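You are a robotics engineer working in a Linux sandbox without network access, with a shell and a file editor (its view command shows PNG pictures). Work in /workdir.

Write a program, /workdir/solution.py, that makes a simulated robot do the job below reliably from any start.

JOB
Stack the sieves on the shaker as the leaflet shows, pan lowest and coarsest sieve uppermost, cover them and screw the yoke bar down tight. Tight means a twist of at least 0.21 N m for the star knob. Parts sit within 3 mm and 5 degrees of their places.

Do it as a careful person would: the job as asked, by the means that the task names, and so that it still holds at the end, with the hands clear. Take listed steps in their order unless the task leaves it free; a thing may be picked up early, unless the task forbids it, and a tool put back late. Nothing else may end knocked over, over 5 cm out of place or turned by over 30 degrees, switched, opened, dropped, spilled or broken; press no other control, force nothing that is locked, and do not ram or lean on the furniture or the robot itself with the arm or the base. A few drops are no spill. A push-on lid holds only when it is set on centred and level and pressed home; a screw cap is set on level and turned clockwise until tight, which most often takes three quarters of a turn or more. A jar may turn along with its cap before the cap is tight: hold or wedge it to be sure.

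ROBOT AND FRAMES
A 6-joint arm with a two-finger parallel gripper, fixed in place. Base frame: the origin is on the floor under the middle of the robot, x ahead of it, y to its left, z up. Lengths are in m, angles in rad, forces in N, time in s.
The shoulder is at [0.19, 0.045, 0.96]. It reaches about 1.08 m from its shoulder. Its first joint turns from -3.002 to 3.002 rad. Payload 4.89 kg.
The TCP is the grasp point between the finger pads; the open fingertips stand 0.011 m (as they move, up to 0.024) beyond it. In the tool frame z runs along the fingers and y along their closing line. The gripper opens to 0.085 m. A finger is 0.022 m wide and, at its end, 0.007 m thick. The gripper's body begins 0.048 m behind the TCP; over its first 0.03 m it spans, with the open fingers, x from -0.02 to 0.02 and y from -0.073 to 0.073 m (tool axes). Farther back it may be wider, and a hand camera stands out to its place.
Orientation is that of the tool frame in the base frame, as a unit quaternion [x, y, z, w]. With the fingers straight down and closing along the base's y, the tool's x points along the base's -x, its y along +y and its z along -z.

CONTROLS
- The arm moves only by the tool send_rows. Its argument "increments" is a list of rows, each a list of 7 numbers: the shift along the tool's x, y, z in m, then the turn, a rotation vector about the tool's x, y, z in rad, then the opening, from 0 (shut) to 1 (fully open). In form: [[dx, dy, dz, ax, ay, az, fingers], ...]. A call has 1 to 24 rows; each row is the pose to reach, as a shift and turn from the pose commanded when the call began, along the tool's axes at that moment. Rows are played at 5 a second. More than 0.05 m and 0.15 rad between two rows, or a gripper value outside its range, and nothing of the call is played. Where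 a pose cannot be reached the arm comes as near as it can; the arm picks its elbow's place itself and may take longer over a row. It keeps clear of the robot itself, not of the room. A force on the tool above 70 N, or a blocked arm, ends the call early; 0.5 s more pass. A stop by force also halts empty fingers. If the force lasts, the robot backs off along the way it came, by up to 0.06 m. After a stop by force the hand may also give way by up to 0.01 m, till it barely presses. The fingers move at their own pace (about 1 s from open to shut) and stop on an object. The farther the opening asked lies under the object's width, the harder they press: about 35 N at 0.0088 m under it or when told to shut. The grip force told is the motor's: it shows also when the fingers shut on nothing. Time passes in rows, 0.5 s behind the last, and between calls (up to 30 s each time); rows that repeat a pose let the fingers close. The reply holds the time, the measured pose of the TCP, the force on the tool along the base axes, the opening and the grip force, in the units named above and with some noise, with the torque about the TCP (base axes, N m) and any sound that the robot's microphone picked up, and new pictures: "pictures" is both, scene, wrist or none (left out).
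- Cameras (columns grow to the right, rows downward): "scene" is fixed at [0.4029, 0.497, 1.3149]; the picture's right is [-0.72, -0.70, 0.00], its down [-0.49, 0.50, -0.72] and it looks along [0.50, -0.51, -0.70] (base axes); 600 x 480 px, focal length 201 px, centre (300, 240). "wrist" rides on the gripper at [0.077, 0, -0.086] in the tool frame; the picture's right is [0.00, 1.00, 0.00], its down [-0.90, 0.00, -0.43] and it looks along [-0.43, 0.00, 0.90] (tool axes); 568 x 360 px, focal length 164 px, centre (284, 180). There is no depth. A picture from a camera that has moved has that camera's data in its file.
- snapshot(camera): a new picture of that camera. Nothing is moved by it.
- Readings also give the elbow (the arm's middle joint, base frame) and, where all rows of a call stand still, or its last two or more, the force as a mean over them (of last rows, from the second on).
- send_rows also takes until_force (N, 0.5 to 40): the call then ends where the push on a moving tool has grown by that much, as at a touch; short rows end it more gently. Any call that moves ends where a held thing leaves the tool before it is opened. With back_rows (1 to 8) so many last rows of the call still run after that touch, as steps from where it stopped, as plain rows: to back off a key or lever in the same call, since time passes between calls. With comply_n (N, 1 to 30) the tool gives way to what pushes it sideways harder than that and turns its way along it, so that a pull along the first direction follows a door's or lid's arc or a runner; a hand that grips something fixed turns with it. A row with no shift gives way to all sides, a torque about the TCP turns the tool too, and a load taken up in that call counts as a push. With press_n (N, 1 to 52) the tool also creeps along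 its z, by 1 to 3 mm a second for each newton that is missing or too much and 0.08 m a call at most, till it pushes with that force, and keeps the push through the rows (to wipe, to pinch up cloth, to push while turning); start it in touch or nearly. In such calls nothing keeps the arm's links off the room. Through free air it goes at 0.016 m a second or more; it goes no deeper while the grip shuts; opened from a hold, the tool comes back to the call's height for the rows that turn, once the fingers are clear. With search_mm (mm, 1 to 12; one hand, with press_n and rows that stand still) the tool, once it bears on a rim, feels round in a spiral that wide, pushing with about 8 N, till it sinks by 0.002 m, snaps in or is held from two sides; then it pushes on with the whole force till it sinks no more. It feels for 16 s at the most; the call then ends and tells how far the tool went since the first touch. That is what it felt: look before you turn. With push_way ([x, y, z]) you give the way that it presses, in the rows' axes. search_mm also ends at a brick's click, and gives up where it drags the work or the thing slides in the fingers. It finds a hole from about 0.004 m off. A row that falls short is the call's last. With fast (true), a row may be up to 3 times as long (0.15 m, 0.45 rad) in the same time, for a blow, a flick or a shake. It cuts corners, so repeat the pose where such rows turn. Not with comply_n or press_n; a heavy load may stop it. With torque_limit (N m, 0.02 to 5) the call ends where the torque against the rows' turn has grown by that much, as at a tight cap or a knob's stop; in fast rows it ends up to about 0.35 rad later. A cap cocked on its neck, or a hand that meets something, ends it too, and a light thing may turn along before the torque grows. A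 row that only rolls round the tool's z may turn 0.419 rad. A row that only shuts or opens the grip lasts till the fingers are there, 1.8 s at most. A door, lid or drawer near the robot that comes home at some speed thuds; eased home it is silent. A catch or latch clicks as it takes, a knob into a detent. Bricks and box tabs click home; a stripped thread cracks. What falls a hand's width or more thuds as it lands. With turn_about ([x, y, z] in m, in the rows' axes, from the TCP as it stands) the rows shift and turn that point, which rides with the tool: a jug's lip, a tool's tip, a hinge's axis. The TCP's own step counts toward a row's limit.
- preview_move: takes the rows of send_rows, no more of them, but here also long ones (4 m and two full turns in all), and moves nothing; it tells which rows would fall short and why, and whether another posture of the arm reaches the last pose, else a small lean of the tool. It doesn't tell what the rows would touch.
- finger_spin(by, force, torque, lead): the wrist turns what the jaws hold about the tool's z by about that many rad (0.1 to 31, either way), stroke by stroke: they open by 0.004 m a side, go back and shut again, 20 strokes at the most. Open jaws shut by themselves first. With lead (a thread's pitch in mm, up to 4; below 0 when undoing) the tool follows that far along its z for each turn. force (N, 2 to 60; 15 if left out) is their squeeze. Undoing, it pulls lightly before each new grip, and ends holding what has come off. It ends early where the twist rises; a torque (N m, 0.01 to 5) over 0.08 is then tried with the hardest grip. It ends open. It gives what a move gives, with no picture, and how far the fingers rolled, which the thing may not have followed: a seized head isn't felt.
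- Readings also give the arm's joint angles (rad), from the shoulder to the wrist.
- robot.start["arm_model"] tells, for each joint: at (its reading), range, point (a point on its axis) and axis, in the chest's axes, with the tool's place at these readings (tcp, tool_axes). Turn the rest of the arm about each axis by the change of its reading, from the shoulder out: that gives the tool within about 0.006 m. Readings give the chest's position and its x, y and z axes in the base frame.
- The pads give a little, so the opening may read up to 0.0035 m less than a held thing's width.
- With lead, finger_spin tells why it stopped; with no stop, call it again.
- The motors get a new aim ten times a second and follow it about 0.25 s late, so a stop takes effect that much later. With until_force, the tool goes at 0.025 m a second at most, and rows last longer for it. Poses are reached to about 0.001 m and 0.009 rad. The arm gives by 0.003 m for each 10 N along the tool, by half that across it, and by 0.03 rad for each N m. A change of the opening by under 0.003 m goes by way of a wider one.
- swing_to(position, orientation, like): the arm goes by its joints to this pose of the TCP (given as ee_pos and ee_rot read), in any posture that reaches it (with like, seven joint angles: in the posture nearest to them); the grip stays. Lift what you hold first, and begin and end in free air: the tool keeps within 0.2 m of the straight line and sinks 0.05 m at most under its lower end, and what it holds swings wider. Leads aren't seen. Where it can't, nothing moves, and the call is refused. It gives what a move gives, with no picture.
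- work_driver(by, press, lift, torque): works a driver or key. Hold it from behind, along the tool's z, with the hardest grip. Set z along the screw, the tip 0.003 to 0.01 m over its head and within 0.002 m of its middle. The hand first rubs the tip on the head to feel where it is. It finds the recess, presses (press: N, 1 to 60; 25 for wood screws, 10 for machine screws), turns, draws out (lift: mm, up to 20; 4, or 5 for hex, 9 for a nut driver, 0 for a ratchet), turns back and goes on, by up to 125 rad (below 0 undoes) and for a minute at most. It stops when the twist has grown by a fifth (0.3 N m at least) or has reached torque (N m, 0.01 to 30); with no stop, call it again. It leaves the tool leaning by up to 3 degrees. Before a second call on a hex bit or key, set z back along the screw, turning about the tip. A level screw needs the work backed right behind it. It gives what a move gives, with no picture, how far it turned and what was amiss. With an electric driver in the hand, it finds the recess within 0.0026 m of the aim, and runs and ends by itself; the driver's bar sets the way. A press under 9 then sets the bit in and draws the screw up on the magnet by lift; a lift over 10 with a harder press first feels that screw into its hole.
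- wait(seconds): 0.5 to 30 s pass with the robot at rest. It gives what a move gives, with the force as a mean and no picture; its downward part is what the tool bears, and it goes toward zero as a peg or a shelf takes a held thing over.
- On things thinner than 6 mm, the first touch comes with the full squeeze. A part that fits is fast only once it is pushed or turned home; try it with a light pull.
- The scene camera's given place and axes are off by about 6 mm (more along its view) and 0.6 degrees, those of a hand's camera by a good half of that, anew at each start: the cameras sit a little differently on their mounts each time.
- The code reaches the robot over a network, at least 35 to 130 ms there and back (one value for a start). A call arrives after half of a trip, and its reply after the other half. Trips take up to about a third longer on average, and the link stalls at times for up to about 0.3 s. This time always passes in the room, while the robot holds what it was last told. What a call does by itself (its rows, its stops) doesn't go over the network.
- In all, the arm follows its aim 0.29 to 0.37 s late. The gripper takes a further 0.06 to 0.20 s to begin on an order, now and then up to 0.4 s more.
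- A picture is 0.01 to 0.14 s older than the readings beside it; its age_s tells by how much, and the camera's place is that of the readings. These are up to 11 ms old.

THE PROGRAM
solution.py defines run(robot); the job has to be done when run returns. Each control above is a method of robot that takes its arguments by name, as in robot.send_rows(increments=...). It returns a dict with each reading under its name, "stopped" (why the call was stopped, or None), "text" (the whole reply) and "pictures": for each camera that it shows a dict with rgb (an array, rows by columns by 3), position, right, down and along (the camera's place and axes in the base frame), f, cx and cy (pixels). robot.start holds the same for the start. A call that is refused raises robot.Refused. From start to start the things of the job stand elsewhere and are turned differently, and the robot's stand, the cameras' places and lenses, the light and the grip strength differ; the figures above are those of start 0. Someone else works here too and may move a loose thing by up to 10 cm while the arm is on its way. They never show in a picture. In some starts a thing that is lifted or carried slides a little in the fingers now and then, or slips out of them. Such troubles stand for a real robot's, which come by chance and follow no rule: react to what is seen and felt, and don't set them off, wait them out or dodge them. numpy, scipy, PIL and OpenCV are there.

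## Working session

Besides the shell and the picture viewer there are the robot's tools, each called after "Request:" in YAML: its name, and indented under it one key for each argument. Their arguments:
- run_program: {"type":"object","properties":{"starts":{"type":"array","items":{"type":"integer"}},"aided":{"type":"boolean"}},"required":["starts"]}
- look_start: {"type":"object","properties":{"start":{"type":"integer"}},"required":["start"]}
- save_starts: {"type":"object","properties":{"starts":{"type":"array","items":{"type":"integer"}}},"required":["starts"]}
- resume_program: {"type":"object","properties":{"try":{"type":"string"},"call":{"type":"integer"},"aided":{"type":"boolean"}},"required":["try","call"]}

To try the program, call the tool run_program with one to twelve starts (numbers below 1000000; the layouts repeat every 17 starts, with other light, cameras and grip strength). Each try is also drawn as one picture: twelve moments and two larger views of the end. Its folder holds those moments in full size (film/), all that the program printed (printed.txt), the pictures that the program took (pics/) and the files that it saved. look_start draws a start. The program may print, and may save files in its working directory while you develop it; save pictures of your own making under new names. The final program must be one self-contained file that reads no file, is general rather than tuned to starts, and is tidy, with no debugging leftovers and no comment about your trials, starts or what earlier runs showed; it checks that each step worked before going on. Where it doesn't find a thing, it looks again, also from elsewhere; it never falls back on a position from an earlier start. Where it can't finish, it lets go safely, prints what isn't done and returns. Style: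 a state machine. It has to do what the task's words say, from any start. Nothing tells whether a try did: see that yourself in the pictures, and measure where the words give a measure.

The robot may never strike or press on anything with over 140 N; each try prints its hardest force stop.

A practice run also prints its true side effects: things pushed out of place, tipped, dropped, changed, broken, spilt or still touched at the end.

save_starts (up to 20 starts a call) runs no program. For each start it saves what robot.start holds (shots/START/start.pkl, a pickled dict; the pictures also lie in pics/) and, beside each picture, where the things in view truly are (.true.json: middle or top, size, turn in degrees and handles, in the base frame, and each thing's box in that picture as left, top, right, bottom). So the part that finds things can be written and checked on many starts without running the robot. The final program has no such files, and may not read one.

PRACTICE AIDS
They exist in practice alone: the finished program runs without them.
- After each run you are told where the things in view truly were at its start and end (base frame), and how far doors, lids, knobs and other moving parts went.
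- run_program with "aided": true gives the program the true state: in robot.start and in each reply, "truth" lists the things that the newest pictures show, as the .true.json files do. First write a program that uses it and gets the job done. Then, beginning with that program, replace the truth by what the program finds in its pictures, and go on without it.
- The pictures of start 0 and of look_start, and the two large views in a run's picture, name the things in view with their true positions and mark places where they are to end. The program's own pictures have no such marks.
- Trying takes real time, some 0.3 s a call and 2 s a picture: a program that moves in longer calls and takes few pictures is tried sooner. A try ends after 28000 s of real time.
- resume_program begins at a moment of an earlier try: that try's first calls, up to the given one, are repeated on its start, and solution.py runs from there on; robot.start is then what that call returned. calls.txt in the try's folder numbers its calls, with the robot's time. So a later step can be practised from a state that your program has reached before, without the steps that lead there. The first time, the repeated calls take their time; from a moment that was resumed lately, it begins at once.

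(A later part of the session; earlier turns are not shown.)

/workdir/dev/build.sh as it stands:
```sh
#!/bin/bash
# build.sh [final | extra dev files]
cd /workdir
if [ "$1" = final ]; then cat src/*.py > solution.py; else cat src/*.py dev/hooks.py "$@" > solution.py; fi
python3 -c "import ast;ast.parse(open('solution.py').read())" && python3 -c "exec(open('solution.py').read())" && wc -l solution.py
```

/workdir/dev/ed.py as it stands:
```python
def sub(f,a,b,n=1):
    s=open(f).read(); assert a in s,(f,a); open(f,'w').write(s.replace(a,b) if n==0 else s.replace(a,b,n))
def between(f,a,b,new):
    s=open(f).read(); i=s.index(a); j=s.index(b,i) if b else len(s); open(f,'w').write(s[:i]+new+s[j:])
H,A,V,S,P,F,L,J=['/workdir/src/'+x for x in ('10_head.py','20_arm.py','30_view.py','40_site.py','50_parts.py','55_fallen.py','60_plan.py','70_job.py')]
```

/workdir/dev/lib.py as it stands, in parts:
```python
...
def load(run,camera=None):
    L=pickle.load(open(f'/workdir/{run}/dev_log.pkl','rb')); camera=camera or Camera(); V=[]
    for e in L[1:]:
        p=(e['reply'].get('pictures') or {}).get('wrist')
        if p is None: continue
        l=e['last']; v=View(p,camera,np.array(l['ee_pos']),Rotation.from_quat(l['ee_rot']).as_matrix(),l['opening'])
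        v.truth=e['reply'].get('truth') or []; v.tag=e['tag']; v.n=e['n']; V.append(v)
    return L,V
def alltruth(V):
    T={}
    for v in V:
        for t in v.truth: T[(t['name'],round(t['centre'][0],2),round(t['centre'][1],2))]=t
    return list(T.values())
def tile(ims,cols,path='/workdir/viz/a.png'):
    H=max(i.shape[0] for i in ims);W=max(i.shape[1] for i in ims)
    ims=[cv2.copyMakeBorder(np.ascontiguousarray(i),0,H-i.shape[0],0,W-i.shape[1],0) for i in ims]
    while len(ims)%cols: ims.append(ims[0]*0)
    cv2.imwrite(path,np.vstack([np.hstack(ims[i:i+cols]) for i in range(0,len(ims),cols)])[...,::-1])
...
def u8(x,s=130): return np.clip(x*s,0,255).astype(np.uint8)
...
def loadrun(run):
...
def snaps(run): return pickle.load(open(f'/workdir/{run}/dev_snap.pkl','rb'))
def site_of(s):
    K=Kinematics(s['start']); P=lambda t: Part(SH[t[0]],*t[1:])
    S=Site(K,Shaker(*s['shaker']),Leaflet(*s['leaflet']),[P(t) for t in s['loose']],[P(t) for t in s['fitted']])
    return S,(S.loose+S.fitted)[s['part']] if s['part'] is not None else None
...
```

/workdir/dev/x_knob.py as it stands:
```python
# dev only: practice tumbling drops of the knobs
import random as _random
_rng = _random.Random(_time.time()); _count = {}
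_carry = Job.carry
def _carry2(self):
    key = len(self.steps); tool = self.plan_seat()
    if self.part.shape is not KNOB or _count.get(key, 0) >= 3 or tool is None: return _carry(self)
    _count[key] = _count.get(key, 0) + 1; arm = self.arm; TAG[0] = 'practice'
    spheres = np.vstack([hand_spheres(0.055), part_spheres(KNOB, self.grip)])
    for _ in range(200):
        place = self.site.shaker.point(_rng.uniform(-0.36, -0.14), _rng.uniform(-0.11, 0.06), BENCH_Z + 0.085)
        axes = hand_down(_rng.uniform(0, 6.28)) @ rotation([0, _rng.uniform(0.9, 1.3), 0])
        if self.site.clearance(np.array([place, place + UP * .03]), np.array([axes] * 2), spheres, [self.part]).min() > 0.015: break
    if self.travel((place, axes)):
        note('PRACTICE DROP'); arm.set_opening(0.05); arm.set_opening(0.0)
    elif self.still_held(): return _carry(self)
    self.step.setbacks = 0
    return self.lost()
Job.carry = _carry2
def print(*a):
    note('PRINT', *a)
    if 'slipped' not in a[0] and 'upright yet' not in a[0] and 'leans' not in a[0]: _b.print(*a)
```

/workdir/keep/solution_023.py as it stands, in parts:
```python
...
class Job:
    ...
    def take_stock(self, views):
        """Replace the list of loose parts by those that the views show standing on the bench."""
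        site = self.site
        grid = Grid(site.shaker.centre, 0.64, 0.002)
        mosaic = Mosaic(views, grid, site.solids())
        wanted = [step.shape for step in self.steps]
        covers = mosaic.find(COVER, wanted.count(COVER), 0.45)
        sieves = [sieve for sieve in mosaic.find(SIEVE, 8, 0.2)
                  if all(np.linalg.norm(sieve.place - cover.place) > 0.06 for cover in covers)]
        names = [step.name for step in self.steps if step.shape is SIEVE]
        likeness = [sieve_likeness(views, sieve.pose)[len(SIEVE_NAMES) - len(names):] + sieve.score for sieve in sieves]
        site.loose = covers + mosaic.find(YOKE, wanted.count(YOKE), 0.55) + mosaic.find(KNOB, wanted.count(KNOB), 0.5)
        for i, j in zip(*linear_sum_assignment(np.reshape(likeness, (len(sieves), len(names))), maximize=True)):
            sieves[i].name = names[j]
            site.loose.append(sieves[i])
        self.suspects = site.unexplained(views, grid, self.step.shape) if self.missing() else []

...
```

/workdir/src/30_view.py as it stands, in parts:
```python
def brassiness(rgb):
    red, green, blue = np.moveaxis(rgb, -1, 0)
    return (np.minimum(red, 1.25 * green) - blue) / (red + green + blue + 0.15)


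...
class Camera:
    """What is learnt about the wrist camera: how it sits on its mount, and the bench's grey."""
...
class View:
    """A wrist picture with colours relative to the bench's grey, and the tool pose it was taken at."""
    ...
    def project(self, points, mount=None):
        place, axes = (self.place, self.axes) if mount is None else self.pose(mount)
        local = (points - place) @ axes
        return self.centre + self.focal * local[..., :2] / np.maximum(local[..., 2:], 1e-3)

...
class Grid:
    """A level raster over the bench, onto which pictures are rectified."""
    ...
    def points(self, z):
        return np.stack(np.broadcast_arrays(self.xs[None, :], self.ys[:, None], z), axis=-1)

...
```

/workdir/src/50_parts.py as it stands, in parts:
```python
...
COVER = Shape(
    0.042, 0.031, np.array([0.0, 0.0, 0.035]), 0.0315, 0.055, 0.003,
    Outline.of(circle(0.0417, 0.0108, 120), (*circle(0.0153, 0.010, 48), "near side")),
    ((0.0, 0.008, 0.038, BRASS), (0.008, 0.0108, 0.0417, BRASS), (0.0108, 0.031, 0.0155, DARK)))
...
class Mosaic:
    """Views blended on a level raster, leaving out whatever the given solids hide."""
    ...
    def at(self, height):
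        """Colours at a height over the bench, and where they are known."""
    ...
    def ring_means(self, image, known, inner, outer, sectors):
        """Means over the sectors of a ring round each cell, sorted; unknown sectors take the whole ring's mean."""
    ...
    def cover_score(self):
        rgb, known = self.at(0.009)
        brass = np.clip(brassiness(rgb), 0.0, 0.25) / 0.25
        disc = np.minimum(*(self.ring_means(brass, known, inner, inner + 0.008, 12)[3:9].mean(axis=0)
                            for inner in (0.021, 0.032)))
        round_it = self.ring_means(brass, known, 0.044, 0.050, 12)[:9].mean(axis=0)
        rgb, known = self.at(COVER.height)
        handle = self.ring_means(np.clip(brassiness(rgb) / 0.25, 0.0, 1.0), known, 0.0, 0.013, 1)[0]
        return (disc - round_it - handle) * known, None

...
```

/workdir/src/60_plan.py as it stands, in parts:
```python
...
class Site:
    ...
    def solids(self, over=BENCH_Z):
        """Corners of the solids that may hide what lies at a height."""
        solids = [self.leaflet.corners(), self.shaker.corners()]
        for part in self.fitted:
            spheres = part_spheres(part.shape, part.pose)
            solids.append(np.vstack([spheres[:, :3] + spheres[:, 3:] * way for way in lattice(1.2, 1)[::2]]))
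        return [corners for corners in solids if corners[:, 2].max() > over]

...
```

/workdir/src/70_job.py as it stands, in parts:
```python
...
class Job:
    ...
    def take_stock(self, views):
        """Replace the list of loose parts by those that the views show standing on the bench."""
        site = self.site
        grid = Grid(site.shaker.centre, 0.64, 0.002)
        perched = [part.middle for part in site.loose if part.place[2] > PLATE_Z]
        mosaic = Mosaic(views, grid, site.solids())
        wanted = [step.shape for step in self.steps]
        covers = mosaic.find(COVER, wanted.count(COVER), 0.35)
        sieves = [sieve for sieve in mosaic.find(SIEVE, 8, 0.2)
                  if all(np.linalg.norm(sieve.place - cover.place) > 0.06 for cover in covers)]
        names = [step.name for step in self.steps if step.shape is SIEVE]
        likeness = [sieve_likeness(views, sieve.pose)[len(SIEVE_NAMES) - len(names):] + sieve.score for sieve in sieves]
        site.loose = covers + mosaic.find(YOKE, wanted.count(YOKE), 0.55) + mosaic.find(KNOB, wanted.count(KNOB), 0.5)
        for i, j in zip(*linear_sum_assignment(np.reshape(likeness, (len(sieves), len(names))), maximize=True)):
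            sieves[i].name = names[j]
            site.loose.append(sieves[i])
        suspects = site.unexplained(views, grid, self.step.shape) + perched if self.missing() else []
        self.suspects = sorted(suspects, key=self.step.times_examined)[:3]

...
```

```bash
cd /workdir; grep -c "PRACTICE MOVE" runs/032_*/dev_log.txt | tr '\n' ' '; echo; grep -n -E "== survey" -A3 runs/032_start63/dev_log.txt | cut -c1-700; grep -B8 -A6 "cover: not seen" runs/032_start63/dev_log.txt | cut -c1-420; for s in 59 60 61 62; do grep -B6 -A7 "knob: it is not seen" runs/032_start$s/dev_log.txt | cut -c1-200; echo; done
```

```text
runs/032_start56/dev_log.txt:9 runs/032_start57/dev_log.txt:9 runs/032_start58/dev_log.txt:9 runs/032_start59/dev_log.txt:9 runs/032_start60/dev_log.txt:9 runs/032_start61/dev_log.txt:9 runs/032_start62/dev_log.txt:9 runs/032_start63/dev_log.txt:8 
1:   0 t=   0.0 == survey pan
2-  22 t=  41.0     cpu 20.100
3-  22 t=  41.0     [] [('', [0.944, -0.175], 1.0), ('', [0.642, 0.303], 0.77), ('', [0.5, 0.325], 0.69), ('pan', [0.85, -0.279], 0.59), ('grit sieve', [0.434, 0.399], 0.48), ('gravel sieve', [0.742, -0.153], 0.45), ('dust sieve', [0.572, -0.019], 0.42), ('sand sieve', [0.872, -0.045], 0.41)] [0.6699 0.1049 0.0000] [-0.0024 -0.0010 -0.0063 -0.0010 -0.0003 0.0005]
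4-  22 t=  41.0 == adjust pan
 167 t= 349.1     fit 2 q 0.815 [0.6703 0.1051 0.9268] moved(tool) [-0.0000 0.0004 -0.0005] rot [0.0, 0.0, 0.0] truth gravel sieve d=[0.0003 0.0001 0.0003] tilt 0
 167 t= 349.1     grip True slid [-0.0, 0.0, -0.5] [0.3, -39.2, 36.6] [-0.1, 0.0] truth gravel sieve d=[0.0000 -0.0001 0.0003] tilt 0
 169 t= 353.6     send_rows {'until_force': 2.5} stopped: stopped in row 14: touch sound: None [0.6955 0.1344 0.9314] 0.005 [1.2, 0.6, 0.3] [0.0, 0.01, -0.04] 
 170 t= 356.7     press sank 0.000 foot-seat [0.4, -0.4, 0.7] F [-0.39, 0.05, 2.36]
 171 t= 359.9     press sank 0.000 foot-seat [0.4, -0.4, 0.7] F [-0.11, -0.01, 2.66]
 173 t= 363.1 == inspect gravel sieve
 174 t= 363.1     fit 2 q 0.881 [0.6706 0.1043 0.8940] moved(tool) [-0.0009 -0.0000 0.0000] rot [0.0, 0.0, 0.0] truth gravel sieve d=[-0.0004 0.0003 0.0005] tilt 0
 174 t= 363.1 == choose cover
 174 t= 363.1 PRINT cover: not seen
 174 t= 363.1 == search cover
 196 t= 403.2     cpu 12.591
 196 t= 403.2     [array([0.41190532, 0.19290427, 0.7555    ])] [('', [0.944, -0.175], 1.0), ('', [0.642, 0.303], 0.8), ('', [0.498, 0.325], 0.74)] [0.6699 0.1049 0.0000] [-0.0025 -0.0007 -0.0066 -0.0010 -0.0003 0.0005]
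 196 t= 403.2 == choose cover
 196 t= 403.2 == examine cover
 207 t= 441.9     fit 2 q 0.979 [0.4128 0.2000 0.7400] moved(tool) [0.0004 0.0006 -0.0000] rot [0.0, 0.0, 0.0] truth sieve cover d=[-0.0002 -0.0000 0.0005] tilt 0
 186 t= 410.1 == inspect yoke bar
 187 t= 410.1     fit 3 q 0.836 [0.5653 0.1404 0.9500] moved(tool) [-0.0007 0.0006 0.0000] rot [0.0, 0.0, 0.2] truth yoke bar d=[0.0003 0.0004 0.0000] tilt 0
 187 t= 410.1 == choose star knob
 187 t= 410.1 PRACTICE MOVE [-0.0463 0.0212 0.0000]
 187 t= 410.1 == approach star knob
 191 t= 419.4     fit 2 q 0.315 [0.5147 0.0161 0.7400] moved(tool) [0.0052 -0.0024 -0.0000] rot [0.0, 0.0, 0.0] truth star knob d=[-0.0033 -0.0099 0.0000] tilt 0
 191 t= 419.4 PRINT star knob: it is not seen standing there
 191 t= 419.4 == examine star knob
 202 t= 441.5     fit 2 q 0.867 [0.5181 0.0270 0.7400] moved(tool) [0.0005 0.0003 -0.0000] rot [0.0, 0.0, 0.0] truth star knob d=[0.0001 0.0010 0.0000] tilt 0
 202 t= 441.5 == approach star knob
 207 t= 455.3     fit 2 q 1.000 [0.5186 0.0270 0.7400] moved(tool) [-0.0004 -0.0004 -0.0000] rot [0.0, 0.0, 0.0] truth star knob d=[0.0006 0.0010 0.0000] tilt 0
 207 t= 455.3 == grasp star knob
 211 t= 461.2     fit 2 q 1.000 [0.5187 0.0270 0.7400] moved(tool) [-0.0001 -0.0000 -0.0000] rot [0.0, 0.0, 0.0] truth star knob d=[0.0007 0.0010 0.0000] tilt 0
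 212 t= 463.5 == carry star knob

 241 t= 514.3 == inspect yoke bar
 242 t= 514.3     fit 3 q 0.820 [0.6001 0.2471 0.9500] moved(tool) [0.0002 0.0010 -0.0000] rot [-0.0, 0.0, 0.2] truth yoke bar d=[0.0001 0.0001 0.0000] tilt 0
 242 t= 514.3 == choose star knob
 242 t= 514.3 PRACTICE MOVE [-0.0802 -0.0281 0.0000]
 242 t= 514.3 == approach star knob
 246 t= 522.4     fit 2 q 0.420 [0.5897 0.4039 0.7400] moved(tool) [-0.0014 -0.0025 -0.0000] rot [0.0, 0.0, 0.0] truth star knob d=[0.0007 -0.0021 0.0000] tilt 0
 246 t= 522.4 PRINT star knob: it is not seen standing there
 246 t= 522.4 == examine star knob
 257 t= 547.1     fit 2 q 0.822 [0.5890 0.4064 0.7400] moved(tool) [0.0003 -0.0001 -0.0000] rot [0.0, 0.0, 0.0] truth star knob d=[-0.0000 0.0004 0.0000] tilt 0
 257 t= 547.1 == approach star knob
 261 t= 558.4     fit 2 q 0.383 [0.6264 0.3335 0.7400] moved(tool) [-0.0031 -0.0031 -0.0011] rot [0.0, 0.0, 0.0] truth catch pan d=[0.0264 0.0875 -0.0535] tilt 0
 261 t= 558.4     fit 2 q 1.000 [0.5023 0.4442 0.7400] moved(tool) [-0.0004 -0.0000 -0.0001] rot [0.0, 0.0, 0.0] truth star knob d=[0.0003 0.0012 0.0000] tilt 0
 264 t= 565.6     fit 2 q 1.000 [0.5019 0.4435 0.7400] moved(tool) [0.0007 -0.0005 -0.0002] rot [0.0, 0.0, 0.0] truth star knob d=[-0.0001 0.0005 0.0000] tilt 0
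 264 t= 565.6 == grasp star knob

 216 t= 480.2     press sank -0.300 foot-seat [-0.1, -0.0, -0.3] F [-0.03, 0.33, 2.47]
 218 t= 483.5 == inspect yoke bar
 219 t= 483.5     fit 3 q 0.875 [0.7411 0.1746 0.9500] moved(tool) [0.0002 -0.0004 -0.0000] rot [-0.0, 0.0, -0.2] truth yoke bar d=[0.0001 -0.0004 0.0000] tilt 0
 219 t= 483.5 == choose star knob
 219 t= 483.5 PRACTICE MOVE [-0.0709 0.0415 0.0000]
 219 t= 483.5 == approach star knob
 223 t= 492.8 PRINT star knob: it is not seen standing there
 223 t= 492.8 == examine star knob
 232 t= 510.7     fit 2 q 0.661 [0.7124 0.3672 0.7400] moved(tool) [0.0004 0.0002 0.0000] rot [0.0, 0.0, 0.0] truth star knob d=[0.0004 -0.0008 0.0000] tilt 0
 232 t= 510.7 == approach star knob
 236 t= 520.7     fit 2 q 1.000 [0.7121 0.3680 0.7400] moved(tool) [-0.0006 0.0004 -0.0002] rot [0.0, 0.0, 0.0] truth star knob d=[0.0001 -0.0000 0.0000] tilt 0
 236 t= 520.7 == grasp star knob
 240 t= 527.0     fit 2 q 1.000 [0.7124 0.3680 0.7400] moved(tool) [-0.0000 -0.0003 -0.0000] rot [0.0, 0.0, 0.0] truth star knob d=[0.0004 -0.0000 0.0000] tilt 0
 241 t= 529.5 == carry star knob

 184 t= 394.0 PRACTICE MOVE [-0.0487 0.0222 0.0000]
 184 t= 394.0 == approach star knob
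 188 t= 403.0     fit 2 q 0.350 [0.7022 0.2650 0.7400] moved(tool) [-0.0035 0.0040 -0.0013] rot [0.0, 0.0, 0.0] truth star knob d=[-0.0878 -0.0260 0.0000] tilt 0
 188 t= 403.0     fit 2 q 0.517 [0.6818 0.2849 0.7400] moved(tool) [-0.0030 0.0048 -0.0011] rot [0.0, 0.0, 0.0] truth star knob d=[-0.1082 -0.0061 0.0000] tilt 0
 188 t= 403.0     fit 2 q 0.467 [0.7436 0.2234 0.7400] moved(tool) [-0.0032 0.0047 -0.0011] rot [0.0, 0.0, 0.0] truth star knob d=[-0.0464 -0.0676 0.0000] tilt 0
 188 t= 403.0     fit 2 q 0.367 [0.7669 0.2001 0.7400] moved(tool) [-0.0046 -0.0005 -0.0017] rot [0.0, 0.0, 0.0] truth star knob d=[-0.0231 -0.0909 0.0000] tilt 0
 188 t= 403.0 PRINT star knob: it is not seen standing there
 188 t= 403.0 == examine star knob
 198 t= 423.1     fit 2 q 0.850 [0.7901 0.2914 0.7400] moved(tool) [-0.0000 -0.0007 -0.0000] rot [0.0, 0.0, 0.0] truth star knob d=[0.0001 0.0004 0.0000] tilt 0
 198 t= 423.1 == approach star knob
 202 t= 431.9     fit 2 q 1.000 [0.7911 0.2918 0.7400] moved(tool) [-0.0009 -0.0005 -0.0003] rot [0.0, 0.0, 0.0] truth star knob d=[0.0011 0.0008 0.0000] tilt 0
 202 t= 431.9 == grasp star knob
 206 t= 438.2     fit 2 q 1.000 [0.7908 0.2918 0.7400] moved(tool) [0.0001 0.0003 0.0000] rot [0.0, 0.0, 0.0] truth star knob d=[0.0008 0.0008 0.0000] tilt 0
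 207 t= 440.6 == carry star knob
```

```bash
cd /workdir && cat > dev/t11.py <<'EOF'
exec(open('/workdir/dev/lib.py').read())
L,V,sh,lf=loadrun('runs/032_start63'); S=[v for v in V if v.tag=='survey']
site=site_of(snaps('runs/032_start63')[0])[0]
g=Grid(np.array([.413,.2,0]),.12,.002); M=Mosaic(S,g,site.solids()); rgb,k=M.at(.009); sc=M.cover_score()[0]; print(sc.max())
ims=[cv2.resize(x,(360,360),interpolation=cv2.INTER_NEAREST) for x in (u8(rgb),np.dstack([u8(np.clip(brassiness(rgb),0,.25)/.25,255)]*3))]
for v in S:
    c=v.project(np.array([.413,.2,.75])).round().astype(int)
    if 30<c[0]<538 and 30<c[1]<330: ims.append(cv2.resize(v.raw[c[1]-30:c[1]+30,c[0]-30:c[0]+30],(360,360),interpolation=cv2.INTER_CUBIC))
tile(ims,5,'/tmp/a.png')
EOF
python3 dev/t11.py
```

```text
0.34727386
```

View /tmp/a.png

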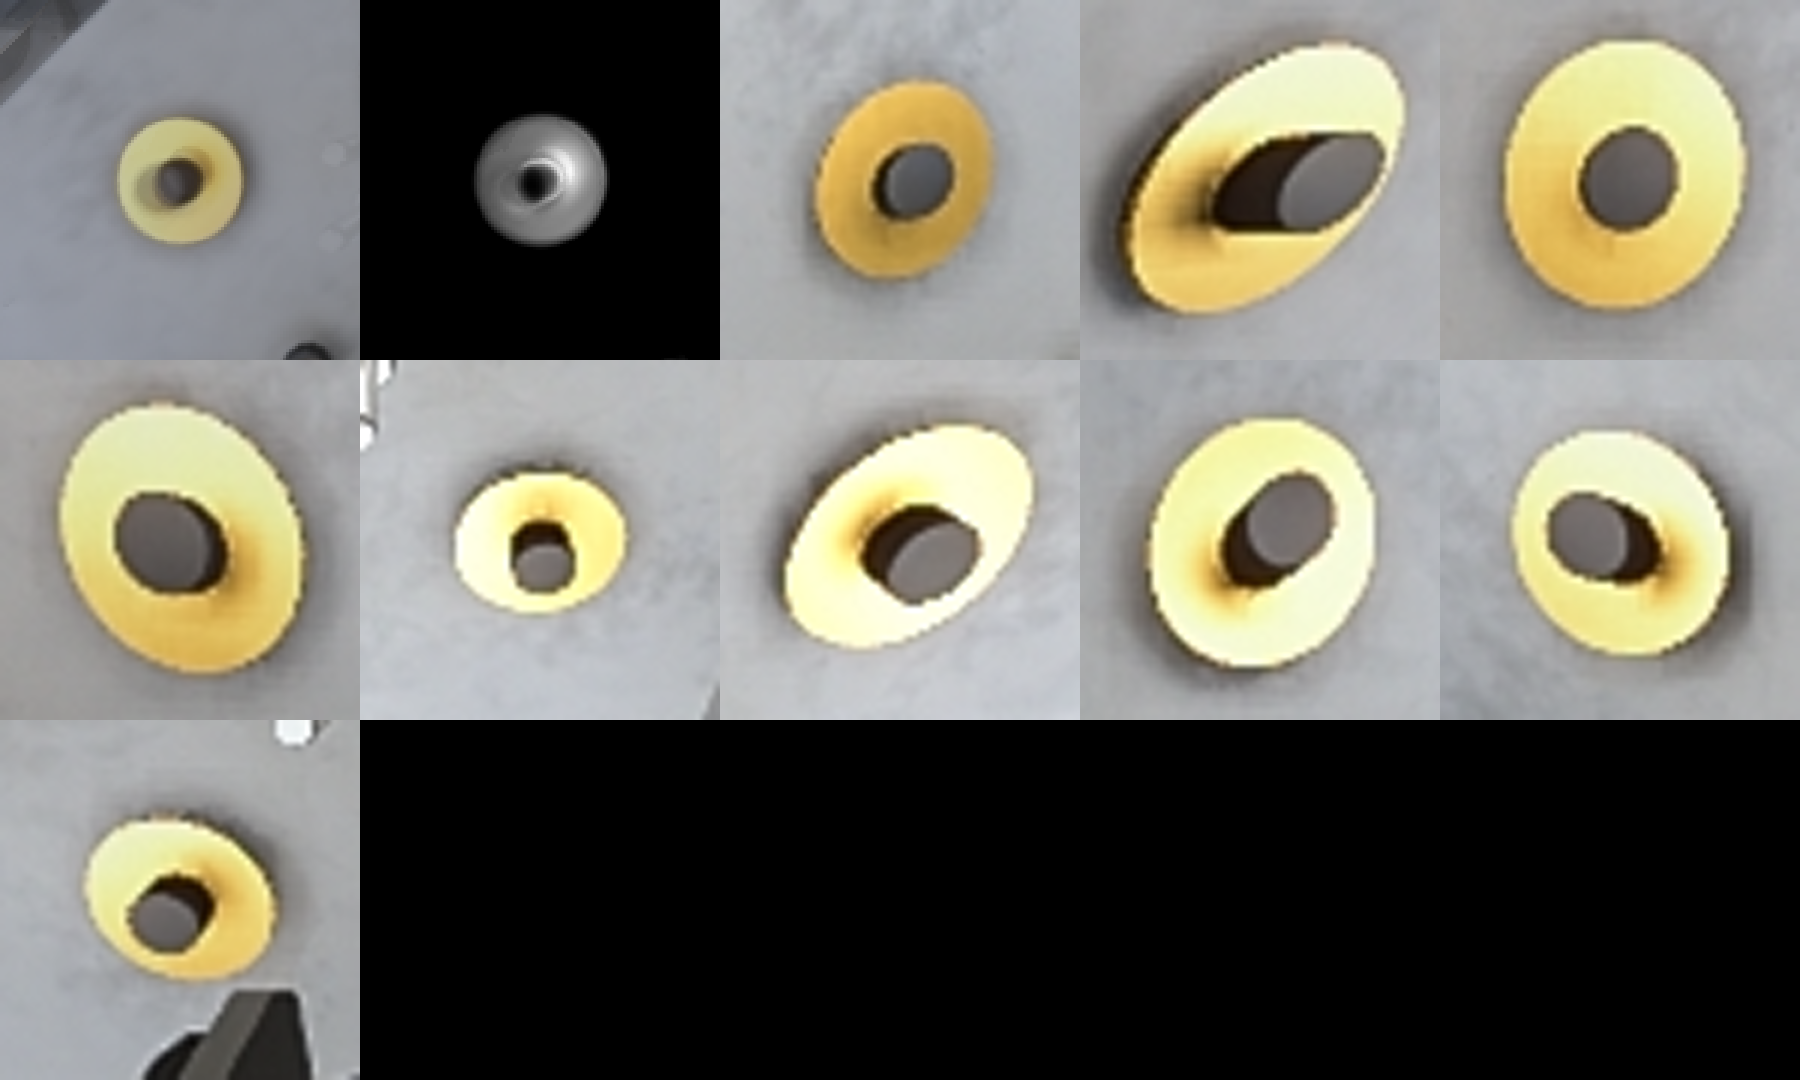

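```bash
cd /workdir && cat > dev/t12.py <<'EOF'
exec(open('/workdir/dev/lib.py').read())
from multiprocessing import Pool
def cs(self,sat):
    rgb, known = self.at(0.009)
    b=brassiness(rgb); brass = np.clip(b, 0.0, sat) / sat
    disc = np.minimum(*(self.ring_means(brass, known, inner, inner + 0.008, 12)[3:9].mean(axis=0) for inner in (0.021, 0.032)))
    round_it = self.ring_means(brass, known, 0.044, 0.050, 12)[:9].mean(axis=0)
    rgb, known = self.at(COVER.height)
    handle = self.ring_means(np.clip(brassiness(rgb) / sat, 0.0, 1.0), known, 0.0, 0.013, 1)[0]
    return (disc - round_it - handle) * known
def one(run):
    cv2.setNumThreads(1)
    try:
        L,V,sh,lf=loadrun(run); S=[v for v in V if v.tag=='survey']; site=site_of(snaps(run)[0])[0]
        T=[t for t in alltruth(S) if t['name']=='sieve cover'][0]
    except Exception as e: return None
    g=Grid(sh.centre,.64,.002); M=Mosaic(S,g,site.solids()); d=np.linalg.norm(g.points(0)[...,:2]-T['centre'][:2],axis=-1); o=[]
    cache={}; at=M.at; M.at=lambda h: cache.setdefault(h,None) or cache.__setitem__(h,at(h)) or cache[h]
    for sat in (.25,.17,.12):
        s=cs(M,sat); o+=[s[d<.01].max(),s[d>.07].max()]
    return run,o
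runs=[r[9:] for p in ('022','025','026','027','028','031','032') for r in sorted(glob.glob(f'/workdir/runs/{p}_*'))]
with Pool(4) as P: R=[r for r in P.map(one,runs) if r]
A=np.array([r[1] for r in R]); print(len(A))
for i in (0,2,4): print('true',np.sort(A[:,i])[:6],'false',np.sort(A[:,i+1])[-6:])
EOF
time python3 dev/t12.py
```

```text
Still running in the background as job /tmp/bash_jobs.1000/4ed317816854 (pid 9074).
```

```bash
nproc; ps aux --sort=-%cpu | head -6 | cut -c1-150; cat /tmp/bash_jobs.1000/4ed317816854/stdout /tmp/bash_jobs.1000/4ed317816854/stderr | tail; free -g
```

```text
2
USER       PID %CPU %MEM    VSZ   RSS TTY      STAT START   TIME COMMAND
root        51  1.9  0.0      0     0 ?        S    Dec22  13:34 [kswapd0]
               total        used        free      shared  buff/cache   available
Mem:               3           2           1           0           0           1
Swap:              0           0           0
```

```bash
kill -- -$(cat /tmp/bash_jobs.1000/4ed317816854/pid); cd /workdir && python3 - <<'EOF'
s=open('dev/t12.py').read()
s=s.replace("L,V,sh,lf=loadrun(run); S=[v for v in V if v.tag=='survey']; site=site_of(snaps(run)[0])[0]",
"""L=pickle.load(open(f'/workdir/{run}/dev_log.pkl','rb'))[:24]; sn=snaps(run)[0]; site=site_of(sn)[0]; sh=site.shaker
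        cam=Camera(); cam.mount=sn['mount']; cam.grey=sn['grey']; S=[]
        for e in L[1:]:
            p=(e['reply'].get('pictures') or {}).get('wrist'); l=e['last']
            if p is not None and e['tag']=='survey':
                S.append(View(p,cam,np.array(l['ee_pos']),Rotation.from_quat(l['ee_rot']).as_matrix(),l['opening'])); S[-1].truth=e['reply'].get('truth') or []""")
s=s.replace("cache={}; at=M.at; M.at=lambda h: cache.setdefault(h,None) or cache.__setitem__(h,at(h)) or cache[h]","cache={h:M.at(h) for h in (0.009,COVER.height)}; M.at=cache.get")
s=s.replace("with Pool(4) as P: R=[r for r in P.map(one,runs) if r]","R=[r for r in map(one,runs) if r]")
open('dev/t12.py','w').write(s)
EOF
time timeout 550 python3 dev/t12.py
```

```text
59
true [0.1979 0.3446 0.433  0.5035 0.5304 0.5408] false [0.3126 0.3224 0.3491 0.3616 0.3624 0.3776]
true [0.291  0.5068 0.6124 0.6358 0.6541 0.687 ] false [0.3365 0.3657 0.3981 0.4083 0.4198 0.4369]
true [0.4088 0.4598 0.5112 0.5657 0.5756 0.5935] false [0.3662 0.3778 0.4002 0.4214 0.4363 0.4448]
real	6m28.433s
user	6m8.201s
sys	0m16.648s
```

```bash
cd /workdir && python3 - <<'EOF'
exec(open('/workdir/dev/ed.py').read())
sub(P,'''        rgb, known = self.at(0.009)
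        brass = np.clip(brassiness(rgb), 0.0, 0.25) / 0.25''','''        rgb, known = self.at(0.009)
        brass = np.clip(brassiness(rgb) / 0.15, 0.0, 1.0)''')
sub(P,"np.clip(brassiness(rgb) / 0.25, 0.0, 1.0), known, 0.0, 0.013","np.clip(brassiness(rgb) / 0.15, 0.0, 1.0), known, 0.0, 0.013")
sub(J,"wanted.count(COVER), 0.35)","wanted.count(COVER), 0.45)")
EOF
sed -i 's/_count.get(key, 0) >= 3/_count.get(key, 0) >= 2/' dev/x_knob.py; dev/build.sh dev/x_knob.py
```

```text
2044 solution.py
```

Request:
run_program:
  starts: [63,64,65,66,67,68]
  aided: true

```text
start 63: the program ran to its end; ended at 1862 s after 740 calls; force stops 0; side effects: none; picture: runs/033_start63/film.png
truly, at the start (base frame, m): catch pan middle [0.849, -0.281, 0.757], turned -156.0 degrees; dust sieve middle [0.572, -0.018, 0.757], turned -74.0 degrees; sand sieve middle [0.872, -0.046, 0.757], turned -75.0 degrees; grit sieve middle [0.434, 0.403, 0.757], turned -30.0 degrees; gravel sieve middle [0.741, -0.154, 0.757], turned 133.0 degrees; sieve cover middle [0.413, 0.2, 0.755], turned 145.0 degrees; yoke bar middle [0.944, -0.176, 0.748], turned 174.0 degrees; star knob middle [0.499, 0.325, 0.749], turned 10.0 degrees; star knob middle [0.642, 0.303, 0.749], turned -175.0 degrees
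truly, at the end (base frame, m): catch pan middle [0.67, 0.105, 0.81], turned -8.0 degrees; dust sieve middle [0.67, 0.105, 0.835], turned 32.0 degrees; sand sieve middle [0.67, 0.104, 0.86], turned 54.0 degrees; grit sieve middle [0.67, 0.104, 0.885], turned -129.0 degrees; gravel sieve middle [0.671, 0.104, 0.91], turned 113.0 degrees; sieve cover middle [0.671, 0.105, 0.934], turned 120.0 degrees; yoke bar middle [0.671, 0.104, 0.958], turned 135.0 degrees; star knob middle [0.639, 0.015, 0.755], turned 144.0 degrees; star knob middle [0.714, 0.061, 0.975], turned -23.0 degrees; leaflet middle [0.965, 0.264, 0.873], turned -40.0 degrees
star knob: it is not seen standing there
star knob: it is not seen standing there
star knob: it is not seen standing there
star knob: there is no room to take hold of it
star knob: there is no room to take hold of it
star knob: there is no room to take hold of it
star knob: there is no room to take hold of it
star knob: there is no room to take hold of it
star knob: there is no room to take hold of it
star knob: there is no room to take hold of it
star knob: there is no room to take hold of it
star knob: there is no room to take hold of it
star knob: there is no room to take hold of it
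star knob: there is no room to take hold of it
star knob: there is no room to take hold of it
star knob: there is no room to take hold of it
star knob: there is no room to take hold of it
star knob: there is no room to take hold of it
star knob: there is no room to take hold of it
star knob: there is no room to take hold of it
Cannot go on: there is no room to take hold of it
Not done: fit the star knob

start 64: the program ran to its end; ended at 1710 s after 629 calls; force stops 0; side effects: none; picture: runs/033_start64/film.png
truly, at the start (base frame, m): catch pan middle [0.76, -0.105, 0.757], turned 115.0 degrees; dust sieve middle [0.399, 0.374, 0.757], turned -161.0 degrees; sand sieve middle [0.624, -0.038, 0.757], turned 98.0 degrees; grit sieve middle [0.472, 0.535, 0.757], turned -35.0 degrees; gravel sieve middle [0.484, 0.007, 0.757], turned 165.0 degrees; sieve cover middle [0.266, 0.315, 0.755], turned 112.0 degrees; yoke bar middle [0.824, 0.043, 0.748], turned -32.0 degrees; star knob middle [0.27, 0.519, 0.749], turned 141.0 degrees; star knob middle [0.311, 0.468, 0.749], turned 125.0 degrees
truly, at the end (base frame, m): catch pan middle [0.529, 0.176, 0.81], turned -110.0 degrees; dust sieve middle [0.528, 0.176, 0.835], turned -82.0 degrees; sand sieve middle [0.529, 0.176, 0.86], turned -131.0 degrees; grit sieve middle [0.529, 0.176, 0.885], turned -136.0 degrees; gravel sieve middle [0.529, 0.176, 0.91], turned 95.0 degrees; sieve cover middle [0.53, 0.176, 0.934], turned 52.0 degrees; yoke bar middle [0.529, 0.176, 0.958], turned -45.0 degrees; star knob middle [0.485, 0.219, 0.975], turned 71.0 degrees; star knob middle [0.573, 0.132, 0.975], turned -168.0 degrees; leaflet middle [0.779, 0.408, 0.873], turned -54.0 degrees
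yoke bar: the fingers did not get hold of it
yoke bar: it is not seen standing there
yoke bar: it is not where it was
yoke bar: not seen
yoke bar: there is no room to take hold of it
yoke bar: not seen
yoke bar: not seen
yoke bar: it is not seen standing there
yoke bar: it is not where it was
star knob: it is not seen standing there
star knob: it is not where it was
star knob: it is not seen standing there
star knob: it is not seen standing there
star knob: it is not seen standing there

start 65: the program ran to its end; ended at 1412 s after 480 calls; force stops 0; side effects: none; picture: runs/033_start65/film.png
truly, at the start (base frame, m): catch pan middle [0.773, -0.239, 0.757], turned -147.0 degrees; dust sieve middle [0.29, 0.252, 0.757], turned 3.0 degrees; sand sieve middle [0.821, 0.024, 0.757], turned 140.0 degrees; grit sieve middle [0.492, -0.006, 0.757], turned -149.0 degrees; gravel sieve middle [0.976, -0.24, 0.757], turned -99.0 degrees; sieve cover middle [0.618, -0.128, 0.755], turned 17.0 degrees; yoke bar middle [0.893, -0.112, 0.748], turned -144.0 degrees; star knob middle [0.534, 0.213, 0.749], turned 96.0 degrees; star knob middle [0.401, 0.297, 0.749], turned 123.0 degrees
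truly, at the end (base frame, m): catch pan middle [0.635, 0.069, 0.81], turned 5.0 degrees; dust sieve middle [0.636, 0.068, 0.835], turned 94.0 degrees; sand sieve middle [0.636, 0.069, 0.86], turned 18.0 degrees; grit sieve middle [0.635, 0.069, 0.885], turned 132.0 degrees; gravel sieve middle [0.635, 0.069, 0.91], turned 155.0 degrees; sieve cover middle [0.635, 0.07, 0.934], turned 57.0 degrees; yoke bar middle [0.634, 0.069, 0.958], turned 135.0 degrees; star knob middle [0.679, 0.025, 0.975], turned -179.0 degrees; star knob middle [0.591, 0.113, 0.975], turned -166.0 degrees; leaflet middle [0.824, 0.329, 0.873], turned -50.0 degrees
star knob: it is not seen standing there
star knob: it is not seen standing there
star knob: it is not seen standing there
star knob: it is not seen standing there

start 66: the program ran to its end; ended at 1249 s after 409 calls; force stops 0; side effects: none; picture: runs/033_start66/film.png
truly, at the start (base frame, m): catch pan middle [0.808, 0.075, 0.757], turned 65.0 degrees; dust sieve middle [0.412, 0.308, 0.757], turned -147.0 degrees; sand sieve middle [0.493, 0.042, 0.757], turned 82.0 degrees; grit sieve middle [0.486, 0.544, 0.757], turned -173.0 degrees; gravel sieve middle [0.665, -0.078, 0.757], turned -138.0 degrees; sieve cover middle [0.346, 0.143, 0.755], turned -12.0 degrees; yoke bar middle [0.864, -0.032, 0.748], turned -117.0 degrees; star knob middle [0.4, 0.425, 0.749], turned 174.0 degrees; star knob middle [0.652, 0.333, 0.749], turned -77.0 degrees
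truly, at the end (base frame, m): catch pan middle [0.6, 0.176, 0.81], turned -144.0 degrees; dust sieve middle [0.6, 0.175, 0.835], turned -68.0 degrees; sand sieve middle [0.6, 0.176, 0.86], turned -163.0 degrees; grit sieve middle [0.6, 0.176, 0.885], turned 90.0 degrees; gravel sieve middle [0.6, 0.175, 0.91], turned -152.0 degrees; sieve cover middle [0.6, 0.175, 0.934], turned -32.0 degrees; yoke bar middle [0.6, 0.174, 0.958], turned 134.0 degrees; star knob middle [0.556, 0.219, 0.975], turned 112.0 degrees; star knob middle [0.643, 0.132, 0.975], turned -11.0 degrees; leaflet middle [0.863, 0.368, 0.873], turned -36.0 degrees
star knob: it is not seen standing there
star knob: it is not seen standing there

start 67: the program ran to its end; ended at 1286 s after 413 calls; force stops 0; side effects: none; picture: runs/033_start67/film.png
truly, at the start (base frame, m): catch pan middle [0.393, -0.583, 0.757], turned 178.0 degrees; dust sieve middle [0.535, -0.072, 0.757], turned -90.0 degrees; sand sieve middle [0.661, -0.492, 0.757], turned 29.0 degrees; grit sieve middle [0.425, 0.121, 0.757], turned -114.0 degrees; gravel sieve middle [0.368, -0.417, 0.757], turned -21.0 degrees; sieve cover middle [0.389, -0.234, 0.755], turned 131.0 degrees; yoke bar middle [0.506, -0.595, 0.748], turned -70.0 degrees; star knob middle [0.686, 0.014, 0.749], turned -122.0 degrees; star knob middle [0.692, -0.274, 0.749], turned 81.0 degrees
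truly, at the end (base frame, m): catch pan middle [0.548, -0.3, 0.81], turned -78.0 degrees; dust sieve middle [0.547, -0.299, 0.835], turned 8.0 degrees; sand sieve middle [0.547, -0.298, 0.86], turned 163.0 degrees; grit sieve middle [0.547, -0.298, 0.885], turned 139.0 degrees; gravel sieve middle [0.547, -0.299, 0.91], turned -57.0 degrees; sieve cover middle [0.547, -0.299, 0.934], turned 116.0 degrees; yoke bar middle [0.547, -0.3, 0.958], turned -90.0 degrees; star knob middle [0.548, -0.238, 0.975], turned 80.0 degrees; star knob middle [0.548, -0.362, 0.975], turned 50.0 degrees; leaflet middle [0.867, -0.399, 0.873], turned -89.0 degrees
star knob: it is not seen standing there
star knob: it is not seen standing there
star knob: it is not where it was

start 68: the program ran to its end; ended at 1035 s after 321 calls; force stops 0; side effects: none; picture: runs/033_start68/film.png
truly, at the start (base frame, m): catch pan middle [1.007, -0.261, 0.757], turned -133.0 degrees; dust sieve middle [0.507, 0.257, 0.757], turned -138.0 degrees; sand sieve middle [0.621, -0.176, 0.757], turned -120.0 degrees; grit sieve middle [0.572, 0.362, 0.757], turned -165.0 degrees; gravel sieve middle [0.869, -0.379, 0.757], turned -61.0 degrees; sieve cover middle [0.539, -0.06, 0.755], turned -42.0 degrees; yoke bar middle [0.796, -0.15, 0.748], turned 73.0 degrees; star knob middle [0.471, 0.165, 0.749], turned -11.0 degrees; star knob middle [0.357, 0.161, 0.749], turned 127.0 degrees
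truly, at the end (base frame, m): catch pan middle [0.671, 0.034, 0.81], turned 9.0 degrees; dust sieve middle [0.671, 0.034, 0.835], turned -37.0 degrees; sand sieve middle [0.671, 0.035, 0.86], turned 8.0 degrees; grit sieve middle [0.67, 0.035, 0.885], turned 104.0 degrees; gravel sieve middle [0.67, 0.035, 0.91], turned -102.0 degrees; sieve cover middle [0.67, 0.035, 0.934], turned -52.0 degrees; yoke bar middle [0.671, 0.035, 0.958], turned 135.0 degrees; star knob middle [0.714, -0.01, 0.975], turned 12.0 degrees; star knob middle [0.626, 0.078, 0.975], turned 64.0 degrees; leaflet middle [0.887, 0.129, 0.873], turned -45.0 degrees
```

```bash
cd /workdir && awk '/== choose yoke/{f=1} f' runs/033_start64/dev_log.txt | sed -n 1,62p | grep -v cpu | cut -c1-260; grep -B5 -m1 "no room" runs/033_start63/dev_log.txt | cut -c1-250
```

```text
 157 t= 349.6 == choose yoke bar
 157 t= 349.6 == approach yoke bar
 161 t= 358.9     fit 3 q 0.953 [0.8247 0.0433 0.7400] moved(tool) [0.0004 -0.0011 0.0000] rot [0.0, -0.0, -1.2] truth yoke bar d=[0.0007 0.0003 0.0000] tilt 0
 161 t= 358.9 == grasp yoke bar
 167 t= 370.1 PRINT yoke bar: the fingers did not get hold of it
 167 t= 370.1 == approach yoke bar
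 170 t= 372.2     fit 3 q 0.115 [0.8367 0.0741 0.7400] moved(tool) [-0.0053 0.0114 -0.0000] rot [0.0, -0.0, -2.6] truth yoke bar d=[-0.0583 -0.0299 0.0000] tilt 0
 170 t= 372.2 PRINT yoke bar: it is not seen standing there
 170 t= 372.2 == examine yoke bar
 170 t= 372.2 PRINT yoke bar: it is not where it was
 170 t= 372.2 == search yoke bar
 192 t= 413.2     [] [('', [0.313, 0.47], 0.77), ('', [0.269, 0.52], 0.7)] [0.5287 0.1759 0.0000] [0.0014 0.0014 0.0016 0.0000 -0.0054 -0.0046]
 192 t= 413.2 == choose yoke bar
 192 t= 413.2 PRINT yoke bar: not seen
 192 t= 413.2 == search yoke bar
 214 t= 465.2     [] [('', [0.893, 0.106], 0.62), ('', [0.311, 0.47], 0.78), ('', [0.271, 0.52], 0.77)] [0.5287 0.1759 0.0000] [0.0014 0.0014 0.0016 0.0000 -0.0054 -0.0046]
 214 t= 465.2 == choose yoke bar
 214 t= 465.2 == approach yoke bar
 214 t= 465.2 PRINT yoke bar: there is no room to take hold of it
 214 t= 465.2 == search yoke bar
 236 t= 517.8     [] [('', [0.313, 0.47], 0.81), ('', [0.271, 0.52], 0.72)] [0.5287 0.1759 0.0000] [0.0014 0.0014 0.0016 0.0000 -0.0054 -0.0046]
 236 t= 517.8 == choose yoke bar
 236 t= 517.8 PRINT yoke bar: not seen
 236 t= 517.8 == search yoke bar
 258 t= 570.4     [] [('', [0.313, 0.47], 0.8), ('', [0.271, 0.52], 0.74)] [0.5287 0.1759 0.0000] [0.0014 0.0014 0.0016 0.0000 -0.0054 -0.0046]
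 258 t= 570.4 == choose yoke bar
 258 t= 570.4 PRINT yoke bar: not seen
 258 t= 570.4 == search yoke bar
 280 t= 623.4     [] [('', [0.895, 0.104], 0.69), ('', [0.271, 0.52], 0.84), ('', [0.313, 0.47], 0.82)] [0.5287 0.1759 0.0000] [0.0014 0.0014 0.0016 0.0000 -0.0054 -0.0046]
 280 t= 623.4 == choose yoke bar
 280 t= 623.4 == approach yoke bar
 284 t= 644.2     fit 3 q 0.969 [0.8954 0.1044 0.7400] moved(tool) [0.0009 -0.0001 0.0003] rot [0.0, 0.0, -0.1] truth yoke bar d=[0.0004 0.0004 0.0000] tilt 0
 284 t= 644.2 == grasp yoke bar
 288 t= 651.1     fit 3 q 0.881 [0.8956 0.1043 0.7400] moved(tool) [-0.0002 0.0001 -0.0001] rot [-0.0, -0.0, 0.1] truth yoke bar d=[0.0006 0.0003 -0.0010] tilt 3
 289 t= 653.5 == carry yoke bar
 289 t= 653.5 PRINT yoke bar: the hand leans too much to fit it
 289 t= 653.5 == set_down yoke bar
 290 t= 655.9     send_rows {} stopped: stopped in row 10: the held thing left the tool; the commanded pose is now the measured one sound: None [0.8717 -0.0240 0.8298] 0.000 [-0.3, -0.5, 0.8] [-0.02, -0.01, -0.03] 
 292 t= 658.5 PRINT yoke bar: it slipped out of the fingers
 292 t= 658.5 == approach yoke bar
 295 t= 661.6     fit 3 q 0.203 [0.8170 0.0467 0.7400] moved(tool) [-0.0008 -0.0004 -0.0000] rot [-0.0, -0.0, 1.9] truth yoke bar d=[-0.0910 -0.0273 0.0000] tilt 0
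 295 t= 661.6     fit 3 q 0.898 [0.9080 0.0738 0.7400] moved(tool) [-0.0004 -0.0007 -0.0000] rot [0.0, 0.0, -0.6] truth yoke bar d=[-0.0000 -0.0002 0.0000] tilt 0
 298 t= 666.7     fit 3 q 0.977 [0.9081 0.0743 0.7400] moved(tool) [-0.0005 -0.0008 -0.0000] rot [0.0, 0.0, -0.6] truth yoke bar d=[0.0001 0.0003 0.0000] tilt 0
 298 t= 666.7 == grasp yoke bar
 302 t= 674.5     fit 3 q 0.811 [0.9080 0.0743 0.7400] moved(tool) [0.0001 -0.0001 0.0000] rot [-0.0, 0.0, 0.0] truth yoke bar d=[-0.0000 0.0003 0.0000] tilt 0
 303 t= 676.9 == carry yoke bar
 304 t= 679.5     send_rows {} stopped: stopped in row 10: the held thing left the tool; the commanded pose is now the measured one sound: None [0.7354 0.0179 0.8251] 0.000 [0.4, -0.4, 0.6] [0.08, -0.04, 0.0] 
 306 t= 682.0 PRINT yoke bar: it slipped out of the fingers
 306 t= 682.0 == approach yoke bar
 309 t= 684.1     fit 3 q 0.195 [0.7460 0.0428 0.7400] moved(tool) [-0.0008 0.0006 -0.0000] rot [-0.0, 0.0, 1.6] truth yoke bar d=[-0.0870 -0.0162 0.0000] tilt 0
 309 t= 684.1     fit 3 q 0.284 [0.7267 0.1233 0.7400] moved(tool) [0.0016 0.0037 0.0000] rot [-0.0, 0.0, 4.3] truth yoke bar d=[-0.1063 0.0643 0.0000] tilt 0
 309 t= 684.1     fit 3 q 0.223 [0.8150 0.0999 0.7400] moved(tool) [-0.0020 -0.0122 0.0000] rot [0.0, -0.0, -4.3] truth yoke bar d=[-0.0180 0.0409 0.0000] tilt 0
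 309 t= 684.1 PRINT yoke bar: it is not seen standing there
 309 t= 684.1 == examine yoke bar
 377 t= 975.2     fit 2 q 0.444 [0.6429 0.0216 0.7400] moved(tool) [0.0025 -0.0005 -0.0000] rot [0.0, 0.0, 0.0] truth star knob d=[0.0039 0.0066 -0.0060] tilt 90
 377 t= 975.2     locate from [0.5678 0.1555 0.7490] score 0.026 middle [0.5870 0.1520 0.7505] axis [-0.2449 0.1922 -0.9503] truth catch pan d=[-0.0830 0.0470 -0.0520] tilt 0
 387 t= 997.6     fit 2 q 0.594 [0.6380 0.0087 0.7400] moved(tool) [0.0057 -0.0013 0.0000] rot [0.0, 0.0, 0.0] truth star knob d=[-0.0010 -0.0063 -0.0060] tilt 90
 387 t= 997.6     cpu 2.136
 387 t= 997.6 == approach star knob
 387 t= 997.6 PRINT star knob: there is no room to take hold of it
```

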